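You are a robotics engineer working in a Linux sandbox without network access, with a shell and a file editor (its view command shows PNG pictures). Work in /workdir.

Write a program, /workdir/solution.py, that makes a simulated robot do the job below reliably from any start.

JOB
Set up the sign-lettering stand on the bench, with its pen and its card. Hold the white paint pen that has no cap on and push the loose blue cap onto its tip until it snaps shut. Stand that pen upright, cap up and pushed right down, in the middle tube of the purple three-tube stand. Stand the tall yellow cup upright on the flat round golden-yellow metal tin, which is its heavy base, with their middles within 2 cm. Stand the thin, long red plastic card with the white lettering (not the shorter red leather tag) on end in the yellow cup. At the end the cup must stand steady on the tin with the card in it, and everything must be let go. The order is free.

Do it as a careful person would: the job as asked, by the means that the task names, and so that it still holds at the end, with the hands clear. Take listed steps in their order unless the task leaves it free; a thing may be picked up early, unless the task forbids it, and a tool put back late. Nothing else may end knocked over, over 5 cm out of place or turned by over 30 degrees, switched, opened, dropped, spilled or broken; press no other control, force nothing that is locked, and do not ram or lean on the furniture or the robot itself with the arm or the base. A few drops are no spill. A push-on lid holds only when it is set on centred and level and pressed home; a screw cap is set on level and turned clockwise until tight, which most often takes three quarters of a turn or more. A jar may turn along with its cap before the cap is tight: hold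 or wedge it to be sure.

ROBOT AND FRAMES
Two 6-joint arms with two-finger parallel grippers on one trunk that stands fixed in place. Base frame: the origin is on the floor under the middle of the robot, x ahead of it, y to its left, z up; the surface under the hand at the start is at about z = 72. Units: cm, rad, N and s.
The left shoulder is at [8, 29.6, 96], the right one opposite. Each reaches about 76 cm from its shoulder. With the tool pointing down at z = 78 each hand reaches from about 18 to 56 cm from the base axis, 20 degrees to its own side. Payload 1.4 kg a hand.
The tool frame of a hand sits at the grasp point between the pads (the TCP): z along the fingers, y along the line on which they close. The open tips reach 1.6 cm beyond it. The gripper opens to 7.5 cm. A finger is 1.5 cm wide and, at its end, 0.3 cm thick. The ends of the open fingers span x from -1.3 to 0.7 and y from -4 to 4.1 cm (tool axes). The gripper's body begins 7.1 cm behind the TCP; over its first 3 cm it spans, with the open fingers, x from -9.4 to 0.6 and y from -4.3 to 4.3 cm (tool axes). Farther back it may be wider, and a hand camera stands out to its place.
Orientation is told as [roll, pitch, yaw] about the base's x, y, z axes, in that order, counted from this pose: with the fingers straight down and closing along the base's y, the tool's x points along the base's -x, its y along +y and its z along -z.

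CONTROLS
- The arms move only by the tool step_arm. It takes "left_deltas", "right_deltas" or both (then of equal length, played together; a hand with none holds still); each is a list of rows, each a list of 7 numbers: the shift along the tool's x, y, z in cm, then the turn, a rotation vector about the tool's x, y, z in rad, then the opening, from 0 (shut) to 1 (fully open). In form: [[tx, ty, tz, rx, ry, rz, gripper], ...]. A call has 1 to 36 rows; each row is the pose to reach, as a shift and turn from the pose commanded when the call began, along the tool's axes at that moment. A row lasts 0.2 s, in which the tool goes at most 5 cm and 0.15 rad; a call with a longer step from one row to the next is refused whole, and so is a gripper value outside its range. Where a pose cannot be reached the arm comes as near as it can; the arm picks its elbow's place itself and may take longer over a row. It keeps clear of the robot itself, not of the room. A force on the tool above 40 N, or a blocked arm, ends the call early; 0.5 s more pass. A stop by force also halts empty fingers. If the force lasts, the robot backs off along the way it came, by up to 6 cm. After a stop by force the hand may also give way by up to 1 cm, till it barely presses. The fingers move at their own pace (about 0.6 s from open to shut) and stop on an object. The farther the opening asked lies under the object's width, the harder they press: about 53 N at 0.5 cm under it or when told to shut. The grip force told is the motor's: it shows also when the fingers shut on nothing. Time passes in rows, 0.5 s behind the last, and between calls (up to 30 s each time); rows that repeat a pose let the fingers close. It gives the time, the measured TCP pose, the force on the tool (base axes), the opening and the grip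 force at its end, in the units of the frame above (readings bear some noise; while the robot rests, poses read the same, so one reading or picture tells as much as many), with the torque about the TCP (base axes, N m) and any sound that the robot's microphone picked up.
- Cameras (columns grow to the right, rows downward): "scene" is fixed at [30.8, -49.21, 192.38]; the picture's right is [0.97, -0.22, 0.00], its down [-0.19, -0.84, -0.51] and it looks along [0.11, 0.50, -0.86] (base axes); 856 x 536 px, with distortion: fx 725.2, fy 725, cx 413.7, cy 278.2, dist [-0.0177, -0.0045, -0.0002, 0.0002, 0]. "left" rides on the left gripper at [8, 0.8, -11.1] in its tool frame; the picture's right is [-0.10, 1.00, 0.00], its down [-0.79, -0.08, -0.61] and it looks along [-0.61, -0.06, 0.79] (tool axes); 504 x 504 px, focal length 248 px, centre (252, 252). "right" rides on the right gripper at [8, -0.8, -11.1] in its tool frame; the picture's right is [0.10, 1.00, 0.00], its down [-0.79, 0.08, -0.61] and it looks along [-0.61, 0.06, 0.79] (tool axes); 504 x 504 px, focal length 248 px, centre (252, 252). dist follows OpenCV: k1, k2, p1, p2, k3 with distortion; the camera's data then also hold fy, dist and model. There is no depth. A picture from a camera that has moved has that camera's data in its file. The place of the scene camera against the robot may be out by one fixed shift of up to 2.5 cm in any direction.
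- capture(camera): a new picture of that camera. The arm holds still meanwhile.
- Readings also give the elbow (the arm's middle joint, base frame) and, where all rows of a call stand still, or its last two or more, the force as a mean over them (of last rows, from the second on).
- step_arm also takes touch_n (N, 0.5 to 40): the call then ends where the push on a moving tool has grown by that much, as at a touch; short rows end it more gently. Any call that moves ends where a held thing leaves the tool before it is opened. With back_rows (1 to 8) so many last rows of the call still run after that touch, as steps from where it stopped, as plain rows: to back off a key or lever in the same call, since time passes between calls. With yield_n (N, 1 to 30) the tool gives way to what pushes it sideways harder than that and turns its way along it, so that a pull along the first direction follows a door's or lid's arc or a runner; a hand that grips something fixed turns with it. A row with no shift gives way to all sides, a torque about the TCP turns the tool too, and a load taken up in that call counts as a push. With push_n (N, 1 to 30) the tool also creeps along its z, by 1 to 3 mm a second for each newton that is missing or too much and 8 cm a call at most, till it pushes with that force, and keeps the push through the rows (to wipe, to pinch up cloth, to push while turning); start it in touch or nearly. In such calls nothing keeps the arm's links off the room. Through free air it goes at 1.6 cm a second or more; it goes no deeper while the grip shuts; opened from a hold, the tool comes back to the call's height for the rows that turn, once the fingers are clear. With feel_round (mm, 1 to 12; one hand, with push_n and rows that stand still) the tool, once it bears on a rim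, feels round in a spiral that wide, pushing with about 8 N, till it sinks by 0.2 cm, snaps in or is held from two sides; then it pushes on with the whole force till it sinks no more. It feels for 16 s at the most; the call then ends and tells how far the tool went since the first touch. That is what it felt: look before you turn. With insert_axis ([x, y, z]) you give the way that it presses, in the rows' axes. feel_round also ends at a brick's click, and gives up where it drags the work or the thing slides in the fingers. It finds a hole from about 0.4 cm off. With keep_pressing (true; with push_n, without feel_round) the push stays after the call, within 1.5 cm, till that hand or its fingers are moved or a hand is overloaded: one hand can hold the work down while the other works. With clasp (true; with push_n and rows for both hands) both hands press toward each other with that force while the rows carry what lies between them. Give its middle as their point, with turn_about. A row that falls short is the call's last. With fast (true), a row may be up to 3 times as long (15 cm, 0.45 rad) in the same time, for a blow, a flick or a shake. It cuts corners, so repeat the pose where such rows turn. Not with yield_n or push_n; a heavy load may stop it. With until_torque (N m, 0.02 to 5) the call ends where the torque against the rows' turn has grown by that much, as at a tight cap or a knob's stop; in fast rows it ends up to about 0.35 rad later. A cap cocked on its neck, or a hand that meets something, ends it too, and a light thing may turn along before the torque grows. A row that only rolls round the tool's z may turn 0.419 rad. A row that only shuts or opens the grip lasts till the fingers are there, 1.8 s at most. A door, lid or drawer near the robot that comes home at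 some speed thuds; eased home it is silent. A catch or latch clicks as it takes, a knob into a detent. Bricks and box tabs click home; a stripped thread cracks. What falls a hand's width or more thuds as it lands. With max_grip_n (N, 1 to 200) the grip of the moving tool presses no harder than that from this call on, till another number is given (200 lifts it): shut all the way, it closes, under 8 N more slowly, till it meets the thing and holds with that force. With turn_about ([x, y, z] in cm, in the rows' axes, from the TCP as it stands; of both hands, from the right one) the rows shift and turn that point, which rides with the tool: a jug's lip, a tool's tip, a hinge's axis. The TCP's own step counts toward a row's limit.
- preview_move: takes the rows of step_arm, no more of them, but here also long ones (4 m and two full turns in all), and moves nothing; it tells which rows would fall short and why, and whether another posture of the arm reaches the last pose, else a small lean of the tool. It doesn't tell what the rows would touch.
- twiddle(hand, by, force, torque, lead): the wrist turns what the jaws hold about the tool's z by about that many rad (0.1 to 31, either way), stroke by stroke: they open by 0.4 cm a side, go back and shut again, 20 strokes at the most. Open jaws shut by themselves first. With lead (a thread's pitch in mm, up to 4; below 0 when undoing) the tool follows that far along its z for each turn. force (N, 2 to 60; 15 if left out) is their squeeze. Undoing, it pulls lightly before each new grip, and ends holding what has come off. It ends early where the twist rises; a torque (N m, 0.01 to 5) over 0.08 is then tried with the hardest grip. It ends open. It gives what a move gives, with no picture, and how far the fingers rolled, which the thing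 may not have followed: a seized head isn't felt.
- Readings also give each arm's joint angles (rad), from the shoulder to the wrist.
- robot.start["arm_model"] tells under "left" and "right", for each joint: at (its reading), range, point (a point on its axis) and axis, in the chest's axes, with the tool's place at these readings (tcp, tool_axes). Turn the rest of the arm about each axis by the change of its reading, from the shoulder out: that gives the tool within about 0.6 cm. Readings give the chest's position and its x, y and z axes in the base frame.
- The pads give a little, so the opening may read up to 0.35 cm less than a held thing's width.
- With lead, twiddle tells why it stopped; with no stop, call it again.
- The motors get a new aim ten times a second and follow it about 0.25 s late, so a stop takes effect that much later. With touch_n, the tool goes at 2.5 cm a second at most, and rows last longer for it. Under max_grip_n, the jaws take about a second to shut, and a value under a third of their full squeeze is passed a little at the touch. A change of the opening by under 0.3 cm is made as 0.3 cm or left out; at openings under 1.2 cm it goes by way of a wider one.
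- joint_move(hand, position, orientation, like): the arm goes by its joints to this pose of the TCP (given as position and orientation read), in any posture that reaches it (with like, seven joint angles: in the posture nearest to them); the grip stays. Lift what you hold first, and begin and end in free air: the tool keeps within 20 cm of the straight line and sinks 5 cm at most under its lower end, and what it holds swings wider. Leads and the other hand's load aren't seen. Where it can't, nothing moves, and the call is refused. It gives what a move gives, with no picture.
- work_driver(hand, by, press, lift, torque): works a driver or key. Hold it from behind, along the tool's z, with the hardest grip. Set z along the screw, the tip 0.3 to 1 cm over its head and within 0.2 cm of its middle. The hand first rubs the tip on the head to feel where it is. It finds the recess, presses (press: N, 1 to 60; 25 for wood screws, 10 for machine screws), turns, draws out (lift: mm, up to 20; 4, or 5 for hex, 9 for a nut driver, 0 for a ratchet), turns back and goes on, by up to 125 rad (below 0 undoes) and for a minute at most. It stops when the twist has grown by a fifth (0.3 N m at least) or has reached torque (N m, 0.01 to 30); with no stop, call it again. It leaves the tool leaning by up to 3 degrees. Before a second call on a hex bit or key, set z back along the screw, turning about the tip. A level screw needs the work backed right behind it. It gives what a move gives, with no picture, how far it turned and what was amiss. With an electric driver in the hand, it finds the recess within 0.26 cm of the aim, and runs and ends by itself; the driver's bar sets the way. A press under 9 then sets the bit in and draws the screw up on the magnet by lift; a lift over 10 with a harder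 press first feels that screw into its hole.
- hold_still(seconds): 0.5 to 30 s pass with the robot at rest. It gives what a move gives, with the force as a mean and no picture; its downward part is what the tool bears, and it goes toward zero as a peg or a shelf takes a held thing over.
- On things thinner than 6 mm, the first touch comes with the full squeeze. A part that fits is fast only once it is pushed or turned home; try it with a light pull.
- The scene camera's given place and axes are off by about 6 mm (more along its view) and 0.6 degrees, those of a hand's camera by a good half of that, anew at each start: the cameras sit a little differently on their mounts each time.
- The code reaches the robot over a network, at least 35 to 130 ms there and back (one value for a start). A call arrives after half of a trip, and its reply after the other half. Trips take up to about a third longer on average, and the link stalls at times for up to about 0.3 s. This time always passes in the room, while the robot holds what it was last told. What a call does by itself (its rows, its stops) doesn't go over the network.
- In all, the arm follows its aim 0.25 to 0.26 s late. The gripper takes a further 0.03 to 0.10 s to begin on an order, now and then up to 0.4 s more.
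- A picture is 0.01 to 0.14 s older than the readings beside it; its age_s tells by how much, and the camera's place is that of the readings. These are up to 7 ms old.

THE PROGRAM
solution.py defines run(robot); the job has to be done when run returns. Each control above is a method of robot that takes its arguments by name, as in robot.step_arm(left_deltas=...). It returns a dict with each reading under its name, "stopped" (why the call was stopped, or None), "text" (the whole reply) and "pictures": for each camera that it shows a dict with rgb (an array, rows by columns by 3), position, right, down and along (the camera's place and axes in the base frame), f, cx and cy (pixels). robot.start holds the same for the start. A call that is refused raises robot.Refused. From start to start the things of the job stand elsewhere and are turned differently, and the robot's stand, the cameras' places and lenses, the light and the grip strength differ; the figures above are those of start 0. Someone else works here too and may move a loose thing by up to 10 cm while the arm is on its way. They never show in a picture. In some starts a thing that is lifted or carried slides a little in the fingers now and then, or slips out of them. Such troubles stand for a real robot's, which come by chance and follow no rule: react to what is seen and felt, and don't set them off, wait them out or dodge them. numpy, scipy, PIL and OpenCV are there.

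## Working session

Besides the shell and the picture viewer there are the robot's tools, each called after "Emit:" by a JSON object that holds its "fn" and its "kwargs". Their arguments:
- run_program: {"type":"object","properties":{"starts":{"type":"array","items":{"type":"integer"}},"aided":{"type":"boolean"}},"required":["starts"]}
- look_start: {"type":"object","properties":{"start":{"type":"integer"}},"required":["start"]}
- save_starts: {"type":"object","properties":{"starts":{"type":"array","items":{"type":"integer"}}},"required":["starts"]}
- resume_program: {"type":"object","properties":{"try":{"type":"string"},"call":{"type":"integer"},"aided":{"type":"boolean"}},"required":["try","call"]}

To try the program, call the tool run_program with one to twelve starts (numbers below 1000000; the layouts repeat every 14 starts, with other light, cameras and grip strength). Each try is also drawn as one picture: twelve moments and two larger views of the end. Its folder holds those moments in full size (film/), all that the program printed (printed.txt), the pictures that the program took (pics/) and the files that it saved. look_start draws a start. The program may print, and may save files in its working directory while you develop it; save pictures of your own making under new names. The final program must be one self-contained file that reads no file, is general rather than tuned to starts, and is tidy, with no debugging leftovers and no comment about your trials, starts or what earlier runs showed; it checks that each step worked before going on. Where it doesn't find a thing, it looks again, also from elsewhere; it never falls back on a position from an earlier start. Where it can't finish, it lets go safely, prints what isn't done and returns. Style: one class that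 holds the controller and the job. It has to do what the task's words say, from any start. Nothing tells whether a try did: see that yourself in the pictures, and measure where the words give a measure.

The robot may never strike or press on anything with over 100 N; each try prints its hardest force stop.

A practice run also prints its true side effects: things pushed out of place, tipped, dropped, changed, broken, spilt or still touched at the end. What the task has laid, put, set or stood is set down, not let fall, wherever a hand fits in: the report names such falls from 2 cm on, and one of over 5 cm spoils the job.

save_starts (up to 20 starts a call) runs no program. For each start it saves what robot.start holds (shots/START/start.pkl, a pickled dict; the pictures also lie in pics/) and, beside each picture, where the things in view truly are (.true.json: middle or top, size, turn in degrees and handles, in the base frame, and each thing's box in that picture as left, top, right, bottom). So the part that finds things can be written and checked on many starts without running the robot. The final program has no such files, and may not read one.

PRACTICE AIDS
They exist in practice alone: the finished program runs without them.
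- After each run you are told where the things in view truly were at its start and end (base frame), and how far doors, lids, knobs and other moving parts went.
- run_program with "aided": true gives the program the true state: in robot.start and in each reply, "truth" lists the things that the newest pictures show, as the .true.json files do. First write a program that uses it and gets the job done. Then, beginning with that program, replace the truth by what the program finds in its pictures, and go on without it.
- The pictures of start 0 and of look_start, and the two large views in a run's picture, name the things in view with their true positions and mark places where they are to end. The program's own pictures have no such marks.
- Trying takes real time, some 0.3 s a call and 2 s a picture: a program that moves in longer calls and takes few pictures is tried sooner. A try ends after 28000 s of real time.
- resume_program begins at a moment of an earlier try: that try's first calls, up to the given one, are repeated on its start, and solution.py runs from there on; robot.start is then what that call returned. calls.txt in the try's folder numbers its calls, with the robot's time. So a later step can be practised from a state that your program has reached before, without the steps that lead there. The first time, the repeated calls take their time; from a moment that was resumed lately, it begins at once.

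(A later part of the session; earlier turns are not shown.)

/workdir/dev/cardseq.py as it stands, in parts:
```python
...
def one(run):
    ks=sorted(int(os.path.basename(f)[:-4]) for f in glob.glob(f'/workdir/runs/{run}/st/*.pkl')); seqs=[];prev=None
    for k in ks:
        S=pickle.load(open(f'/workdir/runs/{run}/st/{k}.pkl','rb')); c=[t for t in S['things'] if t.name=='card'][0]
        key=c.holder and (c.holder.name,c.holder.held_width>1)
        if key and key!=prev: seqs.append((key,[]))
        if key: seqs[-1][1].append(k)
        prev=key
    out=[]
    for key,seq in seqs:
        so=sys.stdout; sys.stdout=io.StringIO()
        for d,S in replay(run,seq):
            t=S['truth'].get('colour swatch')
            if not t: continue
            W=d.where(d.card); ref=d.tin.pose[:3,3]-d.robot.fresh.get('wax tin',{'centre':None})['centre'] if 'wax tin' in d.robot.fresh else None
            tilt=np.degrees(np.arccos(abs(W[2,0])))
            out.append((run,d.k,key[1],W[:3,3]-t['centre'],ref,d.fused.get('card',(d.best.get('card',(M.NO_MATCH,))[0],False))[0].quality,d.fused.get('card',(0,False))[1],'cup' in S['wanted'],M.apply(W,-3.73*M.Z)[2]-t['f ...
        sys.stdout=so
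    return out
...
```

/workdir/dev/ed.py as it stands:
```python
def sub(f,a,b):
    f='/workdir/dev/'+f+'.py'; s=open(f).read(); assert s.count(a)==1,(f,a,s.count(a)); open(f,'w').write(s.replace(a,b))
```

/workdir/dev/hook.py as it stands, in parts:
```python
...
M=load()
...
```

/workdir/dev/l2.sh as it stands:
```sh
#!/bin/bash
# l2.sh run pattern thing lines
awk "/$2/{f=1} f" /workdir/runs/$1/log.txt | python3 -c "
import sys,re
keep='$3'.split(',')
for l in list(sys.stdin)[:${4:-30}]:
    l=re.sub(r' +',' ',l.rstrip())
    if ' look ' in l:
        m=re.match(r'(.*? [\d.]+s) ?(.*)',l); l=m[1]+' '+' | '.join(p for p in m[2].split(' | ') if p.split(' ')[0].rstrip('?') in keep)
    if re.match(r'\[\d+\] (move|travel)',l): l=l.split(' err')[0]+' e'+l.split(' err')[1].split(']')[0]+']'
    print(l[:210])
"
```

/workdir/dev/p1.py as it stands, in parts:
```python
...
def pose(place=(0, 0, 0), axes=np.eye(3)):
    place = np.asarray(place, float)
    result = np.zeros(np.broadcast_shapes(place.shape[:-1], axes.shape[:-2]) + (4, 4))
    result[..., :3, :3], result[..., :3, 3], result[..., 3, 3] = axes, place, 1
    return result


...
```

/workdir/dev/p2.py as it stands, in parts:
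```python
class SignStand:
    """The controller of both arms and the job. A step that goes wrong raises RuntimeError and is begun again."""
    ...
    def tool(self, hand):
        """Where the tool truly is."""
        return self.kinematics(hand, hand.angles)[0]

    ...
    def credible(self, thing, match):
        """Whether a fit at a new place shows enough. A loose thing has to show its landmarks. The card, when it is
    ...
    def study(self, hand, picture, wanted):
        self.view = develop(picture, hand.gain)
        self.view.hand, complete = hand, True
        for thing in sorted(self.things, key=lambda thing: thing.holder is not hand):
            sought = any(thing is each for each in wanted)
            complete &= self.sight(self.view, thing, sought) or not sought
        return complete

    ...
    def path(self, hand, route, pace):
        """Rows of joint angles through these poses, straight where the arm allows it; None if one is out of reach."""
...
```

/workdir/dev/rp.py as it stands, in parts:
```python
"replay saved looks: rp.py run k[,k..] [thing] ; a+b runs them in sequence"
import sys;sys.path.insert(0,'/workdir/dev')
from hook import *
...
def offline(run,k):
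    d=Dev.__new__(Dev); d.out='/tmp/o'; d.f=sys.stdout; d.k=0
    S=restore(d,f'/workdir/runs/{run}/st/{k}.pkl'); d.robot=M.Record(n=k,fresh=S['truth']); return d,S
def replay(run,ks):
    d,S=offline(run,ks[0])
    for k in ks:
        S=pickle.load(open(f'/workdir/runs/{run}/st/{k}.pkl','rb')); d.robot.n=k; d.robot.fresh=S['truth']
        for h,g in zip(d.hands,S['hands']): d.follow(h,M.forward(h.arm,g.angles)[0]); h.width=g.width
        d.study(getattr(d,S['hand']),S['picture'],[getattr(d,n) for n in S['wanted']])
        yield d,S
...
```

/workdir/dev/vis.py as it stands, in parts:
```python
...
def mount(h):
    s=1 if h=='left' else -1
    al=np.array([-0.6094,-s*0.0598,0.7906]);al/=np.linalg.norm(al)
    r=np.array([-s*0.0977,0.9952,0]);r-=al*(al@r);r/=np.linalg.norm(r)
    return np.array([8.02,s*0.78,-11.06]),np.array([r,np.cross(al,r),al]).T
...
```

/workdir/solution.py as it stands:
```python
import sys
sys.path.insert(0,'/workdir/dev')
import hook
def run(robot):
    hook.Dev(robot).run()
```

View /workdir/view/a.png

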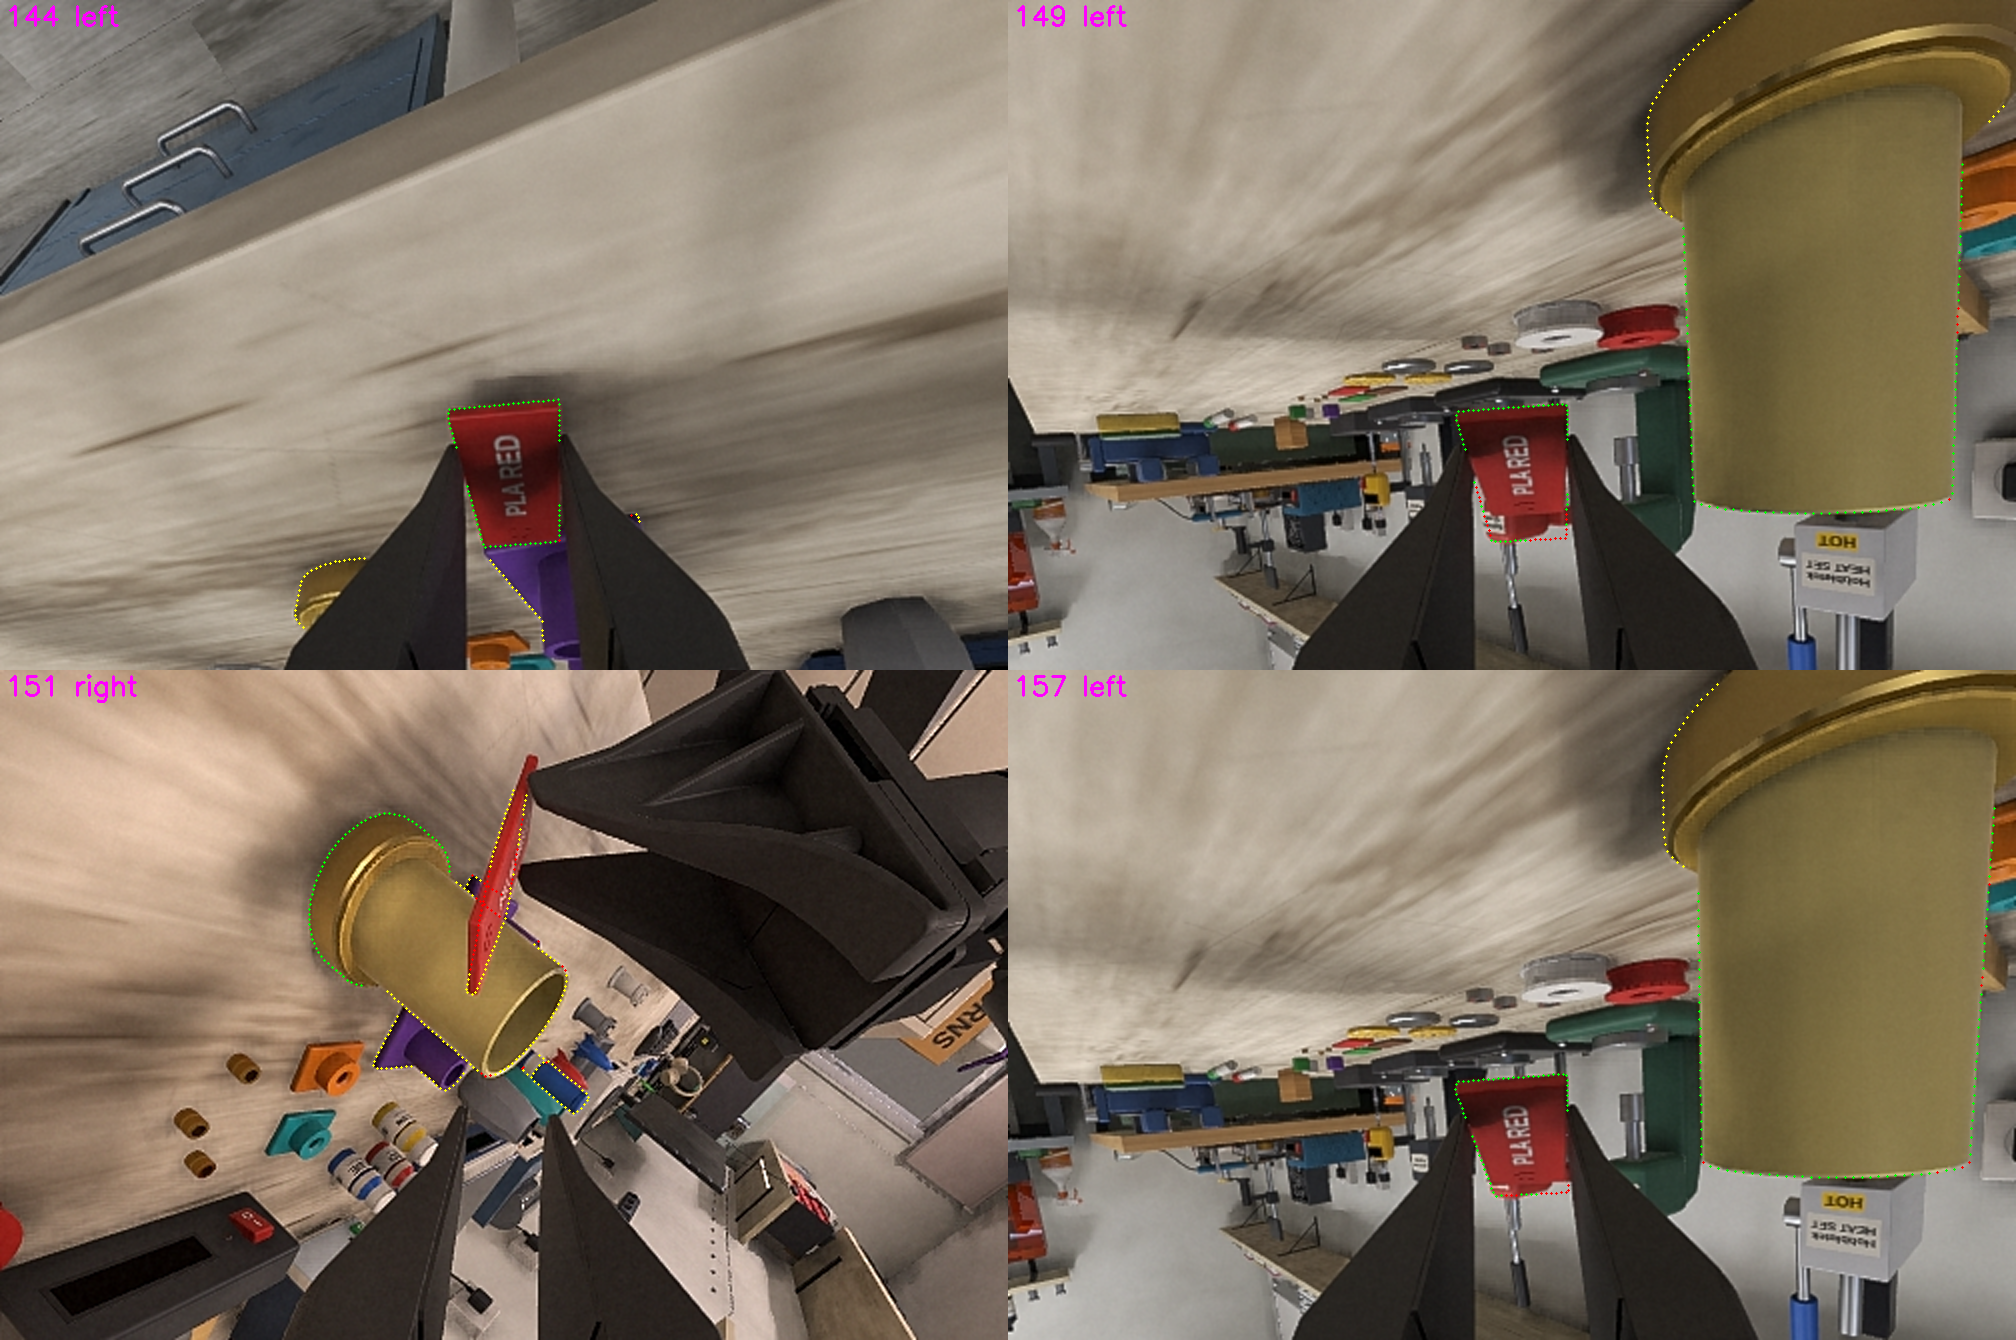

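```bash
cd /workdir; export OMP_NUM_THREADS=1 OPENBLAS_NUM_THREADS=1; cat > /tmp/q2.py <<'E'
import sys;sys.path.insert(0,'/workdir/dev')
from rp import *
d,S=offline('022_start2010',151)
orig=M.SignStand.fit; T=np.array(S['truth']['colour swatch']['centre']); print(S['truth']['colour swatch']); print(d.card.pose, d.card.freedom)
def fit(s,view,thing,guess,reaches):
    m=orig(s,view,thing,guess,reaches)
    if thing.name=='card' and m.quality and len(reaches)>2:
        W=s.tool(view.hand)@view.hand.mount@m.frame; H=M.inv(s.tool(s.left))@W
        print(len(reaches),'q%.2f s%.2f'%(m.quality,m.share),W[:3,3]-T,H[:3,3],H[:3,2],H[:3,1])
    return m
M.SignStand.fit=fit
d.study(d.right,S['picture'],[d.card])
for k in (161,163,165):
    for d,S in replay('022_start2010',[k]): print(d.card.pose[:3,3],d.card.pose[:3,2],d.card.pose[:3,1])
E
python3 /tmp/q2.py | cut -c1-170
```

```text
{'name': 'colour swatch', 'centre': [45.3, -8.0, 81.8], 'size': [7.5, 3.0, 0.4], 'yaw': 135.0, 'tilt': 28, 'foot_top_z': [79.8, 83.7]}
[[ 0.36 -0.01 -0.93 -1.57]
 [ 0.01  1.   -0.    0.  ]
 [ 0.93 -0.01  0.36  2.35]
 [ 0.    0.    0.    1.  ]] [[ 0.4   0.    0.    0.    0.15  0.  ]
 [ 0.    0.08  0.   -0.04 -0.   -0.04]
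 [ 0.    0.    0.4   0.    0.16  0.  ]
 [ 0.    0.    0.    0.03  0.    0.  ]
 [ 0.    0.    0.    0.    0.12  0.  ]
 [ 0.    0.    0.    0.    0.    0.03]]
4 q0.05 s0.76 [-0.49  0.37  0.3 ] [-1.53  0.01  2.44] [-0.93 -0.    0.37] [-0.01  1.   -0.01]
7 q0.64 s0.88 [-0.13 -0.44  0.14] [-1.82 -0.32  3.24] [-0.9  -0.12  0.41] [-0.01  0.97  0.25]
7 q0.86 s0.76 [-0.15  0.11 -0.05] [-1.45  0.06  2.98] [-0.86 -0.    0.52] [-0.02  1.   -0.03]
7 q0.77 s0.79 [-0.08 -0.03  0.04] [-1.6   0.01  3.06] [-0.86 -0.02  0.51] [-0.04  1.   -0.02]
7 q0.76 s0.79 [-0.04 -0.1   0.09] [-1.68 -0.01  3.1 ] [-0.86 -0.04  0.51] [-0.05  1.   -0.01]
7 q0.81 s0.80 [ 0.   -0.17  0.14] [-1.76 -0.04  3.15] [-0.86 -0.06  0.5 ] [-0.06  1.    0.  ]
7 q0.95 s0.75 [-0.21  0.23 -0.13] [-1.32  0.11  2.91] [-0.85  0.02  0.52] [ 0.    1.   -0.04]
[151] look r ['card'] False 0.3s stand? q0.71 s0.3 m-1 | tin q1.00 s0.7 m1[-0.18 0.16 0.02] | cup? q0.77 s0.6 m-1 | card? q0.64 s0.9 m348 | pen? q0.79 s0.4 m-1
4 q1.00 s0.85 [-4.05  0.82  0.51] [-1.33  0.02  2.89] [-0.85  0.    0.52] [-0.    1.   -0.01]
[161] look l ['card'] True 0.1s cup q1.00 s0.3 m7[-0.18 0.17 -0.01] | card q1.00 s0.9 m80[-0.25 0.32 -0.08]
[-1.3   0.02  2.84] [-0.85  0.    0.52] [-0.    1.   -0.01]
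4 q0.91 s0.81 [-4.    0.83  0.64] [-1.66  0.05  2.92] [-0.85  0.    0.52] [0.01 1.   0.01]
[163] look r ['card'] True 0.1s stand? q1.00 s0.2 m-1 | tin q0.97 s0.7 m1[-0.19 0.16 0.02] | cup q0.84 s0.6 m8[-0.19 0.16 -0.07] | card q0.91 s0.8 m7[-0.18 0.2  0. ] | pe
[-1.33  0.02  2.88] [-0.85  0.    0.52] [-0.  1. -0.]
4 q1.00 s0.85 [-4.01  0.83  0.62] [-1.46 -0.03  2.88] [-0.85  0.01  0.53] [ 0.01  1.   -0.  ]
[165] look r ['card'] True 0.1s stand? q1.00 s0.3 m-1 | tin q0.97 s0.7 m1[-0.19 0.16 0.02] | cup q0.97 s0.4 m4[-0.19 0.16 -0.08] | card q1.00 s0.9 m3[-0.16 0.2  0.03] | p
[-1.33  0.02  2.87] [-0.85  0.    0.52] [-0.  1. -0.]
```

```bash
cd /workdir; export OMP_NUM_THREADS=1 OPENBLAS_NUM_THREADS=1; python3 - <<'E'
import sys; sys.path.insert(0,'/workdir/dev')
from ed import sub
sub('p2','''    def credible(self, thing, match):
        """Whether a fit at a new place shows enough. A loose thing has to show its landmarks. The card, when it is
        held by its edges, has to show a face, since glare may leave only an end of it red."""''','''    def credible(self, view, thing, match):
        """Whether a fit at a new place shows enough. A loose thing has to show its landmarks. The card has to show a
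        face to the hand that holds it by its edges, since glare may leave only an end of it red."""''')
sub('p2','return not (thing is self.card and thing.holder.held_width > 1 and edge_on)','return not (thing is self.card and thing.holder is view.hand and view.hand.held_width > 1 and edge_on)')
sub('p2','self.credible(thing, match)','self.credible(view, thing, match)')
E
python3 dev/rp.py 022_start2010 149+151 | grep -o "^.\{22\}\|card[?]* q[^|]*" | paste - -; time python3 dev/reg.py 021 022 > /tmp/r.txt; grep -v "start2009\|start2002" /tmp/r.txt | grep -v "weak q0.6[01]$" | cut -c5-110 | head -50
```

```text
[149] look l ['card'] 	card q0.67 s0.8 m21[-0.53 0.4  0.37]
[151] look r ['card'] 	card q0.95 s0.7 m16[-0.24 0.37 -0.21] 
start1000 4 r stand DOUBT
start1000 73 l pen UNSEEN q0.63 s0.79
start1001 4 r stand DOUBT; tin ERR 0.4->2.0 q0.97
start1001 37 l tin DOUBT
start1001 116 l pen weak q0.73
start1002 2 l stand ERR 0.0->0.5 q1.00
start1002 91 r cap UNSEEN q0.00
start1002 95 r cap UNSEEN q0.00
start1002 109 l cap UNSEEN q0.00
start1003 106 l pen weak q0.72
start1004 -2 r cap ERR 9.0->1.9 q1.00
start1004 189 l card UNSEEN q1.00 s0.19
start1005 79 l cap UNSEEN q0.00
start1007 -2 r cap ERR 9.0->1.9 q1.00
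start1007 4 r pen ERR 9.0->2.2 q0.90
start1007 111 l pen weak q0.74
start1008 -2 r cap ERR 9.0->1.8 q1.00
start1008 4 r stand DOUBT
start1008 170 r card ERR 0.0->0.5 q0.94
start1009 4 r pen ERR 9.0->2.1 q0.90
start1009 117 l pen weak q0.73
start1010 -1 l tin ERR 9.0->2.5 q0.91
start1010 117 l pen weak q0.73
start1011 68 r pen UNSEEN q0.62 s0.46
start1011 79 r pen UNSEEN q0.59 s0.76
start1011 111 l cap UNSEEN q0.00
start1011 200 l card UNSEEN q0.96 s0.43
start1011 204 l card weak q0.62; card ERR 1.8->2.1 q0.62
start2001 4 r pen ERR 9.0->2.1 q0.87
start2001 6 r stand ERR 0.2->0.6 q0.96
start2001 75 l pen weak q0.62
start2003 121 l pen weak q0.72
start2004 -1 l tin ERR 9.0->2.5 q0.93
start2004 110 l pen weak q0.72
start2005 49 r pen UNSEEN q1.00 s0.43; pen DOUBT
start2005 51 r pen UNSEEN q0.97 s0.51
start2005 53 r pen UNSEEN q0.93 s0.48
start2005 101 l cap UNSEEN q0.00
start2005 134 l pen weak q0.71
start2006 167 l pen weak q0.73
start2007 -2 r cap ERR 9.0->1.8 q1.00
start2007 4 r stand DOUBT
start2008 102 l cap UNSEEN q0.00
start2011 103 l cap UNSEEN q0.00
start2011 122 l pen weak q0.73
 looks
real	2m32.202s
user	4m55.699s
sys	0m3.614s
```

```bash
cd /workdir; export OMP_NUM_THREADS=1 OPENBLAS_NUM_THREADS=1; dev/l2.sh 022_start2005 "^.4[7-9]. " pen 16 | grep -v "lay_down\|grip " | cut -c1-120; python3 dev/rp.py 022_start2005 49,51,53,55 | grep -o "^.\{22\}\|pen[?]* q[^|]*" | paste - -; ls runs/022_start2005/st | sort -n | tr '\n' ' ' | cut -c1-200
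```

```text
[48] move right [ 47.8 -14.6 77.5] e [0.1 0.01 0.05]
[49] look r ['pen'] False 0.5s pen? q0.98 s0.4 m-1
[50] move right [ 46.5 -14.5 81.3] e [ 0.04 -0.04 -0.16]
[51] look r ['pen'] False 0.6s pen? q0.97 s0.5 m-1
[52] travel right [ 46.3 -15.6 88.3] e [-0.04 0.03 -0.25]
[53] look r ['pen'] False 0.4s pen? q0.92 s0.5 m-1
[54] travel right [ 42.1 -17.1 87.5] e [ 0.1 -0.06 -0.1 ]
[55] look r ['pen'] True 0.4s pen q0.94 s0.9 m2[0.11 0.35 0. ]
[55] find pen
[57] travel right [ 37.5 -17.3 80.3] e [ 0.01 -0.09 0.02]
[58] look r ['pen'] True 0.1s pen q0.96 s1.0 m1[0.1 0.34 0. ]
[59] move right [ 38.5 -17.3 77.5] e [-0.12 -0. -0.04]
[60] look r ['pen'] True 0.1s pen q0.96 s1.0 m1[0.12 0.34 0. ]
[61] move right [ 39.6 -17.2 74.4] e [-0.07 0.04 0.04]
[62] look r ['pen'] True 0.1s pen q0.89 s1.0 m1[0.13 0.34 0.01]
[49] look r ['pen'] Fa	pen? q1.00 s0.4 m-1
[51] look r ['pen'] Fa	pen? q0.97 s0.5 m-1
[53] look r ['pen'] Fa	pen? q0.93 s0.5 m-1
[55] look r ['pen'] Tr	pen q0.94 s0.9 m2[0.11 0.35 0. ] 
-2.pkl -1.pkl 2.pkl 4.pkl 6.pkl 9.pkl 12.pkl 14.pkl 16.pkl 20.pkl 24.pkl 29.pkl 33.pkl 35.pkl 37.pkl 41.pkl 45.pkl 49.pkl 51.pkl 53.pkl 55.pkl 58.pkl 60.pkl 62.pkl 66.pkl 69.pkl 71.pkl 72.pkl 74.pkl 7
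```

```bash
cd /workdir; cat dev/stub_drop.py dev/plans.txt; for r in 022_start2000 022_start2004 022_start2007; do grep "travel\|take.*True\|put\|hand_over\|cap_pen" runs/$r/log.txt | sed 's/ err.*//' | tr -s ' ' | tr '\n' ';' | cut -c1-1500; echo; echo; done | head -3
```

```text
import sys
sys.path.insert(0,'/workdir/dev')
import hook,numpy as np,pickle
PLANS=eval(open('/workdir/dev/plans.txt').read())
def run(robot):
    T={t['name']:t for t in robot.start['truth']}
    L=pickle.load(open('/workdir/dev/clutter.pkl','rb'))[1]
    k=min(range(14),key=lambda k:np.linalg.norm(np.array(L[k]['colour swatch']['centre'])-T['colour swatch']['centre']))
    d=hook.Drop(robot); d.plan=PLANS.get(k); d.run()
{1:('cap',1,0.5,0.0),9:('cap',2,0.7,0),2:('cap',1,0.9,0.5),3:('cap',2,0.3,0.5),4:('cap',2,0.5,0)}
[1] travel left [44.6 26. 88.5];[3] travel right [ 44.7 -25.1 88.5];[5] travel right [45.2 -8.2 88.5];[7] travel right [ 33. -26. 96.];[8] travel left [44.7 13.1 88.5];[11] travel right [ 44.6 -28.1 81.2];[20] take right cap True;[21] travel left [33. 32. 96.];[23] travel right [42.1 5.6 77.8];[30] travel right [ 33. -26. 96.];[32] travel left [39.6 8.6 81.2];[41] take left cap True;[42] travel left [41. 14.1 78. ];[44] travel right [ 46.8 -10. 80.3];[55] take right pen True;[56] travel left [41. 19.6 78. ];[58] travel right [40.2 -4.4 84. ];[61] travel left [46.5 7.2 88.3];[88] cap_pen ;[89] travel right [ 33. -26. 96.];[91] travel left [53.7 10.1 92.8];[105] put pen ;[108] travel left [46.2 34.3 84. ];[118] take left cup True;[120] travel left [48. 0.5 83.5];[129] put cup ;[132] travel left [34.9 12.6 80.3];[150] take left card True;[152] travel right [ 33. -32.5 96. ];[154] travel left [37.5 -6.5 82.1];[156] travel right [ 46.2 -11.7 88.3];[168] hand_over card ;[169] travel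 left [33. 26. 96.];[171] travel right [48.1 0.2 92.9];[180] put card ;[181] travel right [46.4 -0.8 91.9];[183] travel left [33. 26. 96.];[184] travel right [ 33. -26. 96.];
```

```bash
cd /workdir; echo "{4:('capped',1,0.55,0.0),5:('cup',1,0.85,0),6:('card',2,0.75,0),7:('capped',1,0.8,0),8:('pen',1,0.9,0),9:('cup',1,0.35,0),10:('card',1,0.9,0),11:('capped',1,0.3,0)}" > dev/plans.txt; cp dev/stub_drop.py solution.py
```

```text
(no output)
```

Emit:
{"fn": "run_program", "kwargs": {"starts": [3000,3001,3002,3003,3004,3005,3006,3007], "aided": true}}

```text
start 3000: the program ran to its end; ended at 402 s after 260 calls; force stops 0; side effects: none; picture: runs/023_start3000/film.png
truly, at the start (base frame, cm): paint pen middle [45.1, -14.9, 72.8], turned 91.0 degrees; paint pen stand middle well top [49.0, 5.0, 72.8], turned 0.0 degrees; pen cup middle [44.7, 31.1, 76.5], turned 170.0 degrees; wax tin middle [39.8, -5.8, 73.0], turned 32.0 degrees; colour swatch middle [50.9, 15.9, 72.2], turned -42.0 degrees; wheeled stand middle [5.5, 294.0, 33.7], turned 0.0 degrees; paint pen cap middle [43.0, -33.0, 74.0], turned 0.0 degrees; paint pen stand middle [49.0, 5.0, 74.4], turned 0.0 degrees; badge front middle [56.2, -53.5, 72.3], turned -88.0 degrees; badge back middle [56.2, -45.0, 72.3], turned -88.0 degrees; printed vase middle [60.1, 22.1, 76.5], turned 20.0 degrees; paint pot cap middle [62.5, 7.5, 77.2], turned -92.0 degrees; leather key tag middle [58.0, -63.0, 72.2], turned -88.0 degrees; paint pot middle [62.5, 7.5, 74.7], turned -92.0 degrees; badge front middle [63.0, -52.0, 72.3], turned -95.0 degrees; ball bearing middle [59.5, -35.0, 72.3], turned -88.0 degrees
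truly, at the end (base frame, cm): paint pen middle [49.5, 4.8, 78.9], turned 139.0 degrees; paint pen stand middle well top [49.3, 5.0, 72.8], turned 0.0 degrees; pen cup middle [39.9, -6.3, 78.5], turned 111.0 degrees; wax tin middle [39.8, -5.8, 73.0], turned 32.0 degrees; colour swatch middle [40.8, -5.6, 78.1], turned -20.0 degrees; pen tub top [39.9, -6.3, 74.4], turned 111.0 degrees; wheeled stand middle [5.5, 294.0, 33.7], turned 0.0 degrees; paint pen cap middle [49.5, 4.8, 84.3], turned 41.0 degrees; idler wheel middle [56.2, -25.0, 72.9], turned -88.0 degrees; ball bearing middle [55.5, -33.5, 72.3], turned -92.0 degrees; printed vase middle [60.1, 22.1, 76.5], turned 20.0 degrees; printed vase middle [60.2, 33.0, 76.5], turned 0.0 degrees; paint pen stand middle [49.3, 5.0, 74.4], turned 0.0 degrees; brass insert middle [55.5, -10.5, 72.6], turned -92.0 degrees; ball bearing middle [59.5, -35.0, 72.3], turned -88.0 degrees; brass insert middle [59.0, -12.5, 72.6], turned -88.0 degrees
truly, parts that move: bench scale tare button slides from 0 (shut) to 3 (open) mm: -0 at the start, -0 to -0 on the way, -0 at the end; insert press power switch turns from 0 (shut) to 24 (open) degrees: -0 at the start, -0 to -0 on the way, -0 at the end; bench scale power switch turns from 0 (shut) to 24 (open) degrees: -0 at the start, -0 to -0 on the way, -0 at the end
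stand_pen: the pen has slipped out of the left hand
stand_pen: a pose is out of reach
The sign-lettering stand is set up.

start 3001: the program ran to its end; ended at 360 s after 226 calls; force stops 0; side effects: none; picture: runs/023_start3001/film.png
truly, at the start (base frame, cm): paint pen middle [50.1, -9.9, 72.8], turned 91.0 degrees; paint pen stand middle well top [54.0, 10.0, 72.8], turned 0.0 degrees; pen cup middle [53.1, 32.0, 76.5], turned -138.0 degrees; wax tin middle [49.8, -1.3, 73.0], turned 98.0 degrees; colour swatch middle [37.4, 13.6, 72.2], turned -18.0 degrees; paint pen cap middle [48.0, -28.0, 74.0], turned 0.0 degrees; badge front middle [61.2, -48.5, 72.3], turned -88.0 degrees; badge back middle [61.2, -40.0, 72.3], turned -88.0 degrees; leather key tag middle [63.0, -58.0, 72.2], turned -88.0 degrees; ball bearing middle [60.5, -28.5, 72.3], turned -92.0 degrees; badge front middle [68.0, -47.0, 72.3], turned -95.0 degrees; paint pen stand middle [54.0, 10.0, 74.4], turned 0.0 degrees; badge back middle [68.0, -39.0, 72.3], turned -95.0 degrees; leather key tag middle [68.0, -57.5, 72.2], turned -95.0 degrees; ball bearing middle [64.5, -30.0, 72.3], turned -88.0 degrees; leather key tag middle [68.0, -66.0, 72.2], turned -92.0 degrees
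truly, at the end (base frame, cm): paint pen middle [54.3, 9.9, 78.9], turned 104.0 degrees; paint pen stand middle well top [54.0, 10.0, 72.8], turned 0.0 degrees; pen cup middle [49.8, -1.4, 78.5], turned -5.0 degrees; wax tin middle [49.8, -1.3, 73.0], turned 98.0 degrees; colour swatch middle [49.7, -1.3, 78.1], turned 89.0 degrees; pen tub top [49.8, -1.4, 74.4], turned -5.0 degrees; paint pen cap middle [54.3, 9.9, 84.3], turned 50.0 degrees; paint pen stand middle [54.0, 10.0, 74.4], turned 0.0 degrees; ball bearing middle [60.5, -28.5, 72.3], turned -92.0 degrees; idler wheel middle [61.2, -20.0, 72.9], turned -88.0 degrees; printed vase middle [65.1, 27.1, 76.5], turned 20.0 degrees; game turret middle [54.0, 50.0, 74.8], turned -95.0 degrees; badge back middle [61.2, -40.0, 72.3], turned -88.0 degrees; ball bearing middle [64.5, -30.0, 72.3], turned -88.0 degrees; printed vase middle [65.2, 38.0, 76.5], turned 0.0 degrees; game turret middle [48.0, 56.0, 74.8], turned -88.0 degrees
truly, parts that move: bench scale tare button slides from 0 (shut) to 3 (open) mm: -0 at the start, -0 to -0 on the way, -0 at the end; insert press power switch turns from 0 (shut) to 24 (open) degrees: -0 at the start, -0 to -0 on the way, -0 at the end
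stand_cup: the cup has slipped out of the left hand
The sign-lettering stand is set up.

start 3002: the program ran to its end; ended at 408 s after 256 calls; force stops 0; side effects: none; picture: runs/023_start3002/film.png
truly, at the start (base frame, cm): paint pen middle [55.1, -4.9, 72.8], turned 91.0 degrees; paint pen stand middle well top [59.0, 15.0, 72.8], turned 0.0 degrees; pen cup middle [58.6, 28.3, 76.5], turned -162.0 degrees; wax tin middle [53.0, 4.6, 73.0], turned -16.0 degrees; colour swatch middle [45.5, 21.5, 72.2], turned -70.0 degrees; pen tub top [58.6, 28.3, 72.4], turned -162.0 degrees; wheeled stand middle [15.5, 304.0, 33.7], turned 0.0 degrees; paint pen cap middle [53.0, -23.0, 74.0], turned 0.0 degrees; paint pen stand middle [59.0, 15.0, 74.4], turned 0.0 degrees; idler wheel middle [66.2, -15.0, 72.9], turned -88.0 degrees; brass insert middle [65.5, -0.5, 72.6], turned -92.0 degrees; ball bearing middle [65.5, -23.5, 72.3], turned -92.0 degrees; brass insert middle [69.0, -2.5, 72.6], turned -88.0 degrees; printed mount middle [66.0, 6.5, 72.9], turned -88.0 degrees; printed vase middle [70.1, 32.1, 76.5], turned 20.0 degrees
truly, at the end (base frame, cm): paint pen middle [59.3, 14.9, 78.9], turned 180.0 degrees; paint pen stand middle well top [59.0, 15.0, 72.8], turned 0.0 degrees; pen cup middle [52.8, 4.4, 78.5], turned 165.0 degrees; wax tin middle [53.0, 4.6, 73.0], turned -16.0 degrees; colour swatch middle [53.9, 4.8, 78.1], turned 136.0 degrees; pen tub top [52.8, 4.4, 74.4], turned 165.0 degrees; wheeled stand middle [15.5, 304.0, 33.7], turned 0.0 degrees; paint pen cap middle [59.3, 14.9, 84.3], turned -24.0 degrees; paint pen stand middle [59.0, 15.0, 74.4], turned 0.0 degrees; ball bearing middle [65.5, -23.5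, 72.3], turned -92.0 degrees; badge back middle [66.2, -35.0, 72.3], turned -88.0 degrees; idler wheel middle [66.2, -15.0, 72.9], turned -88.0 degrees; printed vase middle [70.1, 32.1, 76.5], turned 20.0 degrees; ball bearing middle [69.5, -25.0, 72.3], turned -88.0 degrees; badge front middle [66.2, -43.5, 72.3], turned -88.0 degrees; paint pot cap middle [72.5, 17.5, 77.2], turned -92.0 degrees
truly, parts that move: bench scale tare button slides from 0 (shut) to 3 (open) mm: -0 at the start, -0 to -0 on the way, -0 at the end; insert press power switch turns from 0 (shut) to 24 (open) degrees: -0 at the start, -0 to -0 on the way, -0 at the end
stand_card: the card has slipped out of the right hand
The sign-lettering stand is set up.

start 3003: the program ran to its end; ended at 414 s after 272 calls; force stops 0; side effects: none; picture: runs/023_start3003/film.png
truly, at the start (base frame, cm): paint pen middle [55.1, -9.9, 72.8], turned 91.0 degrees; paint pen stand middle well top [59.0, 10.0, 72.8], turned 0.0 degrees; pen cup middle [60.0, 28.0, 76.5], turned 74.0 degrees; wax tin middle [48.8, -1.7, 73.0], turned 16.0 degrees; colour swatch middle [56.9, 19.0, 72.2], turned 158.0 degrees; pen tub top [60.0, 28.0, 72.4], turned 74.0 degrees; wheeled stand middle [15.5, 299.0, 33.7], turned 0.0 degrees; paint pen stand middle [59.0, 10.0, 74.4], turned 0.0 degrees; paint pen cap middle [53.0, -28.0, 74.0], turned 0.0 degrees
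truly, at the end (base frame, cm): paint pen middle [59.4, 9.9, 78.9], turned 154.0 degrees; paint pen stand middle well top [59.1, 10.0, 72.8], turned 0.0 degrees; pen cup middle [43.0, 2.4, 78.5], turned 41.0 degrees; wax tin middle [43.1, 2.4, 73.0], turned 19.0 degrees; colour swatch middle [43.4, 2.6, 78.1], turned 133.0 degrees; pen tub top [43.0, 2.4, 74.4], turned 41.0 degrees; wheeled stand middle [15.5, 299.0, 33.7], turned 0.0 degrees; paint pen cap middle [59.4, 9.9, 84.3], turned 25.0 degrees; paint pen stand middle [59.1, 10.0, 74.4], turned 0.0 degrees; ball bearing middle [65.5, -28.5, 72.3], turned -92.0 degrees; idler wheel middle [66.2, -20.0, 72.9], turned -88.0 degrees; game turret middle [59.0, 50.0, 74.8], turned -95.0 degrees; game turret middle [53.0, 56.0, 74.8], turned -88.0 degrees; printed vase middle [70.1, 27.1, 76.5], turned 20.0 degrees; badge back middle [66.2, -40.0, 72.3], turned -88.0 degrees; ball bearing middle [69.5, -30.0, 72.3], turned -88.0 degrees
truly, parts that move: bench scale tare button slides from 0 (shut) to 3 (open) mm: -0 at the start, -0 to -0 on the way, -0 at the end; insert press power switch turns from 0 (shut) to 24 (open) degrees: -0 at the start, -0 to -0 on the way, -0 at the end
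stand_pen: the pen has slipped out of the left hand
The sign-lettering stand is set up.

start 3004: the program ran to its end; ended at 599 s after 285 calls; force stops 0; side effects: paint pen blue on the floor; picture: runs/023_start3004/film.png
truly, at the start (base frame, cm): paint pen middle [50.1, -9.9, 72.8], turned 91.0 degrees; paint pen stand middle well top [54.0, 10.0, 72.8], turned 0.0 degrees; pen cup middle [53.3, 34.9, 76.5], turned -71.0 degrees; wax tin middle [50.1, -0.8, 73.0], turned 130.0 degrees; colour swatch middle [40.8, 9.9, 72.2], turned 166.0 degrees; wheeled stand middle [10.5, 299.0, 33.7], turned 0.0 degrees; paint pen cap middle [48.0, -28.0, 74.0], turned 0.0 degrees; paint pen stand middle [54.0, 10.0, 74.4], turned 0.0 degrees; badge front middle [61.2, -48.5, 72.3], turned -88.0 degrees; badge back middle [61.2, -40.0, 72.3], turned -88.0 degrees; printed vase middle [65.1, 27.1, 76.5], turned 20.0 degrees; leather key tag middle [63.0, -58.0, 72.2], turned -88.0 degrees; game turret middle [54.0, 50.0, 74.8], turned -95.0 degrees; printed vase middle [65.2, 38.0, 76.5], turned 0.0 degrees; ball bearing middle [60.5, -28.5, 72.3], turned -92.0 degrees; paint pot cap middle [67.5, 12.5, 77.2], turned -92.0 degrees
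truly, at the end (base frame, cm): paint pen middle [35.9, -1.0, 0.8], turned 89.0 degrees; paint pen stand middle well top [54.0, 10.0, 72.8], turned 0.0 degrees; pen cup middle [53.3, 34.9, 76.5], turned -71.0 degrees; wax tin middle [50.1, -0.8, 73.0], turned 130.0 degrees; colour swatch middle [40.8, 9.9, 72.2], turned 166.0 degrees; wheeled stand middle [10.5, 299.0, 33.7], turned 0.0 degrees; paint pen cap middle [42.6, 2.7, 74.0], turned -13.0 degrees; paint pen stand middle [54.0, 10.0, 74.4], turned 0.0 degrees; ball bearing middle [60.5, -28.5, 72.3], turned -92.0 degrees; idler wheel middle [61.2, -20.0, 72.9], turned -88.0 degrees; printed vase middle [65.1, 27.1, 76.5], turned 20.0 degrees; game turret middle [54.0, 50.0, 74.8], turned -95.0 degrees; badge back middle [61.2, -40.0, 72.3], turned -88.0 degrees; ball bearing middle [64.5, -30.0, 72.3], turned -88.0 degrees; printed vase middle [65.2, 38.0, 76.5], turned 0.0 degrees; game turret middle [48.0, 56.0, 74.8], turned -88.0 degrees
truly, parts that move: bench scale tare button slides from 0 (shut) to 3 (open) mm: -0 at the start, -0 to -0 on the way, -0 at the end; insert press power switch turns from 0 (shut) to 24 (open) degrees: -0 at the start, -0 to -0 on the way, -0 at the end; bench scale power switch turns from 0 (shut) to 24 (open) degrees: -0 at the start, -0 to -0 on the way, -0 at the end
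cap_pen: the pen has slipped out of the right hand
cap_pen: the pen is not to be found
cap_pen: the pen is not to be found
cap_pen: the pen is not to be found
cap_pen: the pen is not to be found
cap_pen: the pen is not to be found
Not done: the cap is not on the pen; the pen does not stand in the middle tube; the cup does not stand on the tin; the card is not in the cup

start 3005: the program ran to its end; ended at 407 s after 264 calls; force stops 0; side effects: none; picture: runs/023_start3005/film.png
truly, at the start (base frame, cm): paint pen middle [50.1, -9.9, 72.8], turned 91.0 degrees; paint pen stand middle well top [54.0, 10.0, 72.8], turned 0.0 degrees; pen cup middle [50.2, 34.4, 76.5], turned 178.0 degrees; wax tin middle [50.4, -1.4, 73.0], turned -95.0 degrees; colour swatch middle [41.6, 33.0, 72.2], turned 156.0 degrees; pen tub top [50.2, 34.4, 72.4], turned 178.0 degrees; paint pen cap middle [48.0, -28.0, 74.0], turned 0.0 degrees; badge front middle [61.2, -48.5, 72.3], turned -88.0 degrees; badge back middle [61.2, -40.0, 72.3], turned -88.0 degrees; leather key tag middle [63.0, -58.0, 72.2], turned -88.0 degrees; ball bearing middle [60.5, -28.5, 72.3], turned -92.0 degrees; paint pen stand middle [54.0, 10.0, 74.4], turned 0.0 degrees; badge front middle [68.0, -47.0, 72.3], turned -95.0 degrees; brass eyelet middle [62.5, -64.5, 72.2], turned -95.0 degrees; badge back middle [68.0, -39.0, 72.3], turned -95.0 degrees; ball bearing middle [64.5, -30.0, 72.3], turned -88.0 degrees
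truly, at the end (base frame, cm): paint pen middle [54.3, 9.9, 78.9], turned 111.0 degrees; paint pen stand middle well top [54.0, 10.0, 72.8], turned 0.0 degrees; pen cup middle [50.5, -1.2, 78.5], turned 126.0 degrees; wax tin middle [50.4, -1.4, 73.0], turned -95.0 degrees; colour swatch middle [50.5, -1.1, 78.2], turned -55.0 degrees; pen tub top [50.5, -1.2, 74.4], turned 126.0 degrees; paint pen cap middle [54.3, 9.9, 84.3], turned 27.0 degrees; paint pen stand middle [54.0, 10.0, 74.4], turned 0.0 degrees; ball bearing middle [60.5, -28.5, 72.3], turned -92.0 degrees; idler wheel middle [61.2, -20.0, 72.9], turned -88.0 degrees; printed vase middle [65.1, 27.1, 76.5], turned 20.0 degrees; game turret middle [54.0, 50.0, 74.8], turned -95.0 degrees; printed vase middle [65.2, 38.0, 76.5], turned 0.0 degrees; badge back middle [61.2, -40.0, 72.3], turned -88.0 degrees; game turret middle [48.0, 56.0, 74.8], turned -88.0 degrees; ball bearing middle [64.5, -30.0, 72.3], turned -88.0 degrees
truly, parts that move: bench scale tare button slides from 0 (shut) to 3 (open) mm: -0 at the start, -0 to -0 on the way, -0 at the end; bench scale power switch turns from 0 (shut) to 24 (open) degrees: -0 at the start, -0 to -0 on the way, -0 at the end; insert press power switch turns from 0 (shut) to 24 (open) degrees: -0 at the start, -0 to -0 on the way, -0 at the end
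stand_cup: the cup has slipped out of the left hand
The sign-lettering stand is set up.

start 3006: the program ran to its end; ended at 393 s after 254 calls; force stops 0; side effects: none; picture: runs/023_start3006/film.png
truly, at the start (base frame, cm): paint pen middle [50.1, -4.9, 72.8], turned 91.0 degrees; paint pen stand middle well top [54.0, 15.0, 72.8], turned 0.0 degrees; pen cup middle [54.7, 37.6, 76.5], turned 121.0 degrees; wax tin middle [51.7, 2.9, 73.0], turned 72.0 degrees; colour swatch middle [40.6, 22.1, 72.2], turned 153.0 degrees; wheeled stand middle [10.5, 304.0, 33.7], turned 0.0 degrees; paint pen cap middle [48.0, -23.0, 74.0], turned 0.0 degrees; badge front middle [61.2, -43.5, 72.3], turned -88.0 degrees; badge back middle [61.2, -35.0, 72.3], turned -88.0 degrees; leather key tag middle [63.0, -53.0, 72.2], turned -88.0 degrees; paint pen stand middle [54.0, 15.0, 74.4], turned 0.0 degrees; badge front middle [68.0, -42.0, 72.3], turned -95.0 degrees; leather key tag middle [68.0, -52.5, 72.2], turned -95.0 degrees; ball bearing middle [60.5, -23.5, 72.3], turned -92.0 degrees; badge back middle [68.0, -34.0, 72.3], turned -95.0 degrees; ball bearing middle [64.5, -25.0, 72.3], turned -88.0 degrees
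truly, at the end (base frame, cm): paint pen middle [54.3, 14.9, 78.9], turned 106.0 degrees; paint pen stand middle well top [54.0, 15.0, 72.8], turned 0.0 degrees; pen cup middle [51.6, 2.7, 78.5], turned 79.0 degrees; wax tin middle [51.7, 2.9, 73.0], turned 72.0 degrees; colour swatch middle [51.8, 3.0, 78.1], turned -179.0 degrees; pen tub top [51.6, 2.7, 74.4], turned 79.0 degrees; wheeled stand middle [10.5, 304.0, 33.7], turned 0.0 degrees; paint pen cap middle [54.3, 14.9, 84.3], turned -12.0 degrees; paint pen stand middle [54.0, 15.0, 74.4], turned 0.0 degrees; ball bearing middle [60.5, -23.5, 72.3], turned -92.0 degrees; idler wheel middle [61.2, -15.0, 72.9], turned -88.0 degrees; badge back middle [61.2, -35.0, 72.3], turned -88.0 degrees; printed vase middle [65.1, 32.1, 76.5], turned 20.0 degrees; ball bearing middle [64.5, -25.0, 72.3], turned -88.0 degrees; paint pot cap middle [67.5, 17.5, 77.2], turned -92.0 degrees; badge front middle [61.2, -43.5, 72.3], turned -88.0 degrees
truly, parts that move: bench scale tare button slides from 0 (shut) to 3 (open) mm: -0 at the start, -0 to -0 on the way, -0 at the end; insert press power switch turns from 0 (shut) to 24 (open) degrees: -0 at the start, -0 to -0 on the way, -0 at the end
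stand_card: the card has slipped out of the left hand
The sign-lettering stand is set up.

start 3007: the program ran to its end; ended at 392 s after 237 calls; force stops 0; side effects: none; picture: runs/023_start3007/film.png
truly, at the start (base frame, cm): paint pen middle [45.1, -9.9, 72.8], turned 91.0 degrees; paint pen stand middle well top [49.0, 10.0, 72.8], turned 0.0 degrees; pen cup middle [43.4, 35.0, 76.5], turned 141.0 degrees; wax tin middle [39.7, -1.2, 73.0], turned -7.0 degrees; colour swatch middle [33.2, 18.6, 72.2], turned -166.0 degrees; pen tub top [43.4, 35.0, 72.4], turned 141.0 degrees; paint pen stand middle [49.0, 10.0, 74.4], turned 0.0 degrees; printed vase middle [60.1, 27.1, 76.5], turned 20.0 degrees; paint pen cap middle [43.0, -28.0, 74.0], turned 0.0 degrees; game turret middle [49.0, 50.0, 74.8], turned -95.0 degrees; printed vase middle [60.2, 38.0, 76.5], turned 0.0 degrees; game turret middle [43.0, 56.0, 74.8], turned -88.0 degrees; paint pot cap middle [62.5, 12.5, 77.2], turned -92.0 degrees; paint pot middle [62.5, 12.5, 74.7], turned -92.0 degrees; bench scale tare button middle [67.6, 25.3, 75.6], slid to -0.0 (shut 0.0, open 0.3); badge back middle [56.2, -40.0, 72.3], turned -88.0 degrees
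truly, at the end (base frame, cm): paint pen middle [49.5, 9.7, 78.9], turned 76.0 degrees; paint pen stand middle well top [49.2, 9.9, 72.8], turned 0.0 degrees; pen cup middle [39.5, -1.7, 78.5], turned 91.0 degrees; wax tin middle [39.7, -1.2, 73.0], turned -7.0 degrees; colour swatch middle [40.0, -1.3, 78.1], turned 112.0 degrees; pen tub top [39.5, -1.7, 74.4], turned 91.0 degrees; paint pen cap middle [49.5, 9.7, 84.3], turned 50.0 degrees; paint pen stand middle [49.2, 9.9, 74.4], turned 0.0 degrees; ball bearing middle [55.5, -28.5, 72.3], turned -92.0 degrees; idler wheel middle [56.2, -20.0, 72.9], turned -88.0 degrees; printed vase middle [60.1, 27.1, 76.5], turned 20.0 degrees; printed vase middle [60.2, 38.0, 76.5], turned 0.0 degrees; ball bearing middle [59.5, -30.0, 72.3], turned -88.0 degrees; game turret middle [49.0, 50.0, 74.8], turned -95.0 degrees; badge back middle [56.2, -40.0, 72.3], turned -88.0 degrees; paint pot cap middle [62.5, 12.5, 77.2], turned -92.0 degrees
truly, parts that move: bench scale tare button slides from 0 (shut) to 3 (open) mm: -0 at the start, -0 to -0 on the way, -0 at the end; insert press power switch turns from 0 (shut) to 24 (open) degrees: -0 at the start, -0 to -0 on the way, -0 at the end
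stand_pen: the pen has slipped out of the left hand
The sign-lettering stand is set up.
```

```bash
cd /workdir; dev/l2.sh 023_start3000 "hand_over pen" pen 24 | grep -v "lay_down\|grip " | cut -c1-120; grep -n "FAIL" runs/023_start3000/log.txt | cut -c1-120
```

```text
[135] FAIL hand_over pen a pose is out of reach
[135] FAIL stand_pen a pose is out of reach
[138] travel left [33. 26. 96.] e [ 0.08 -0.02 -0.08]
[139] travel right [ 49.5 -13.1 82.7] e [-0.09 0.01 -0.38]
[140] look r ['pen'] True 0.1s pen q0.63 s0.2 m8[-0.49 0.22 0.09]
[141] travel left [41.5 -4.7 90.7] e [-0.04 0.04 -0.2 ]
[141] meet right . 1.58
[142] look l ['pen'] True 0.1s pen q0.74 s0.8 m1[-0.38 0.11 0.01]
[143] move left [42.6 -6.6 86.7] e [-0.04 0.07 -0.04]
[144] look l ['pen'] True 0.1s pen q0.76 s0.8 m2[-0.36 0.1 -0.02]
[147] move left [43.8 -7.5 86.4] e [-0.06 -0.03 -0.11]
[148] look l ['pen'] True 0.1s pen q0.71 s0.8 m5[-0.35 0.06 -0.02]
[150] move left [45.4 -8.7 86.2] e [ 0.04 -0.01 0.04]
[153] move right [ 48.6 -17.2 88. ] e [ 0.01 -0.05 -0.31]
[153] release right
[154] look l ['pen'] True 0.1s pen q0.67 s0.7 m0[-0.22 0.16 -0.08]
[154] hand_over pen
[155] travel right [ 33. -26. 96.] e [0.27 0.16 0.03]
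[157] travel left [48.8 5. 92.7] e [-0.19 0.12 0.13]
[158] look l ['stand', 'pen'] True 0.1s pen q0.95 s0.7 m8[-0.31 -0.14 0.18]
102:[111] FAIL travel left [48.7  4.9 92.9] the pen has slipped out of the left hand
103:[111] FAIL put pen the pen has slipped out of the left hand
104:[111] FAIL stand_pen the pen has slipped out of the left hand
130:[135] FAIL move left [42.9 -5.7 86.5] a pose is out of reach
131:[135] FAIL hand_over pen a pose is out of reach
132:[135] FAIL stand_pen a pose is out of reach
```

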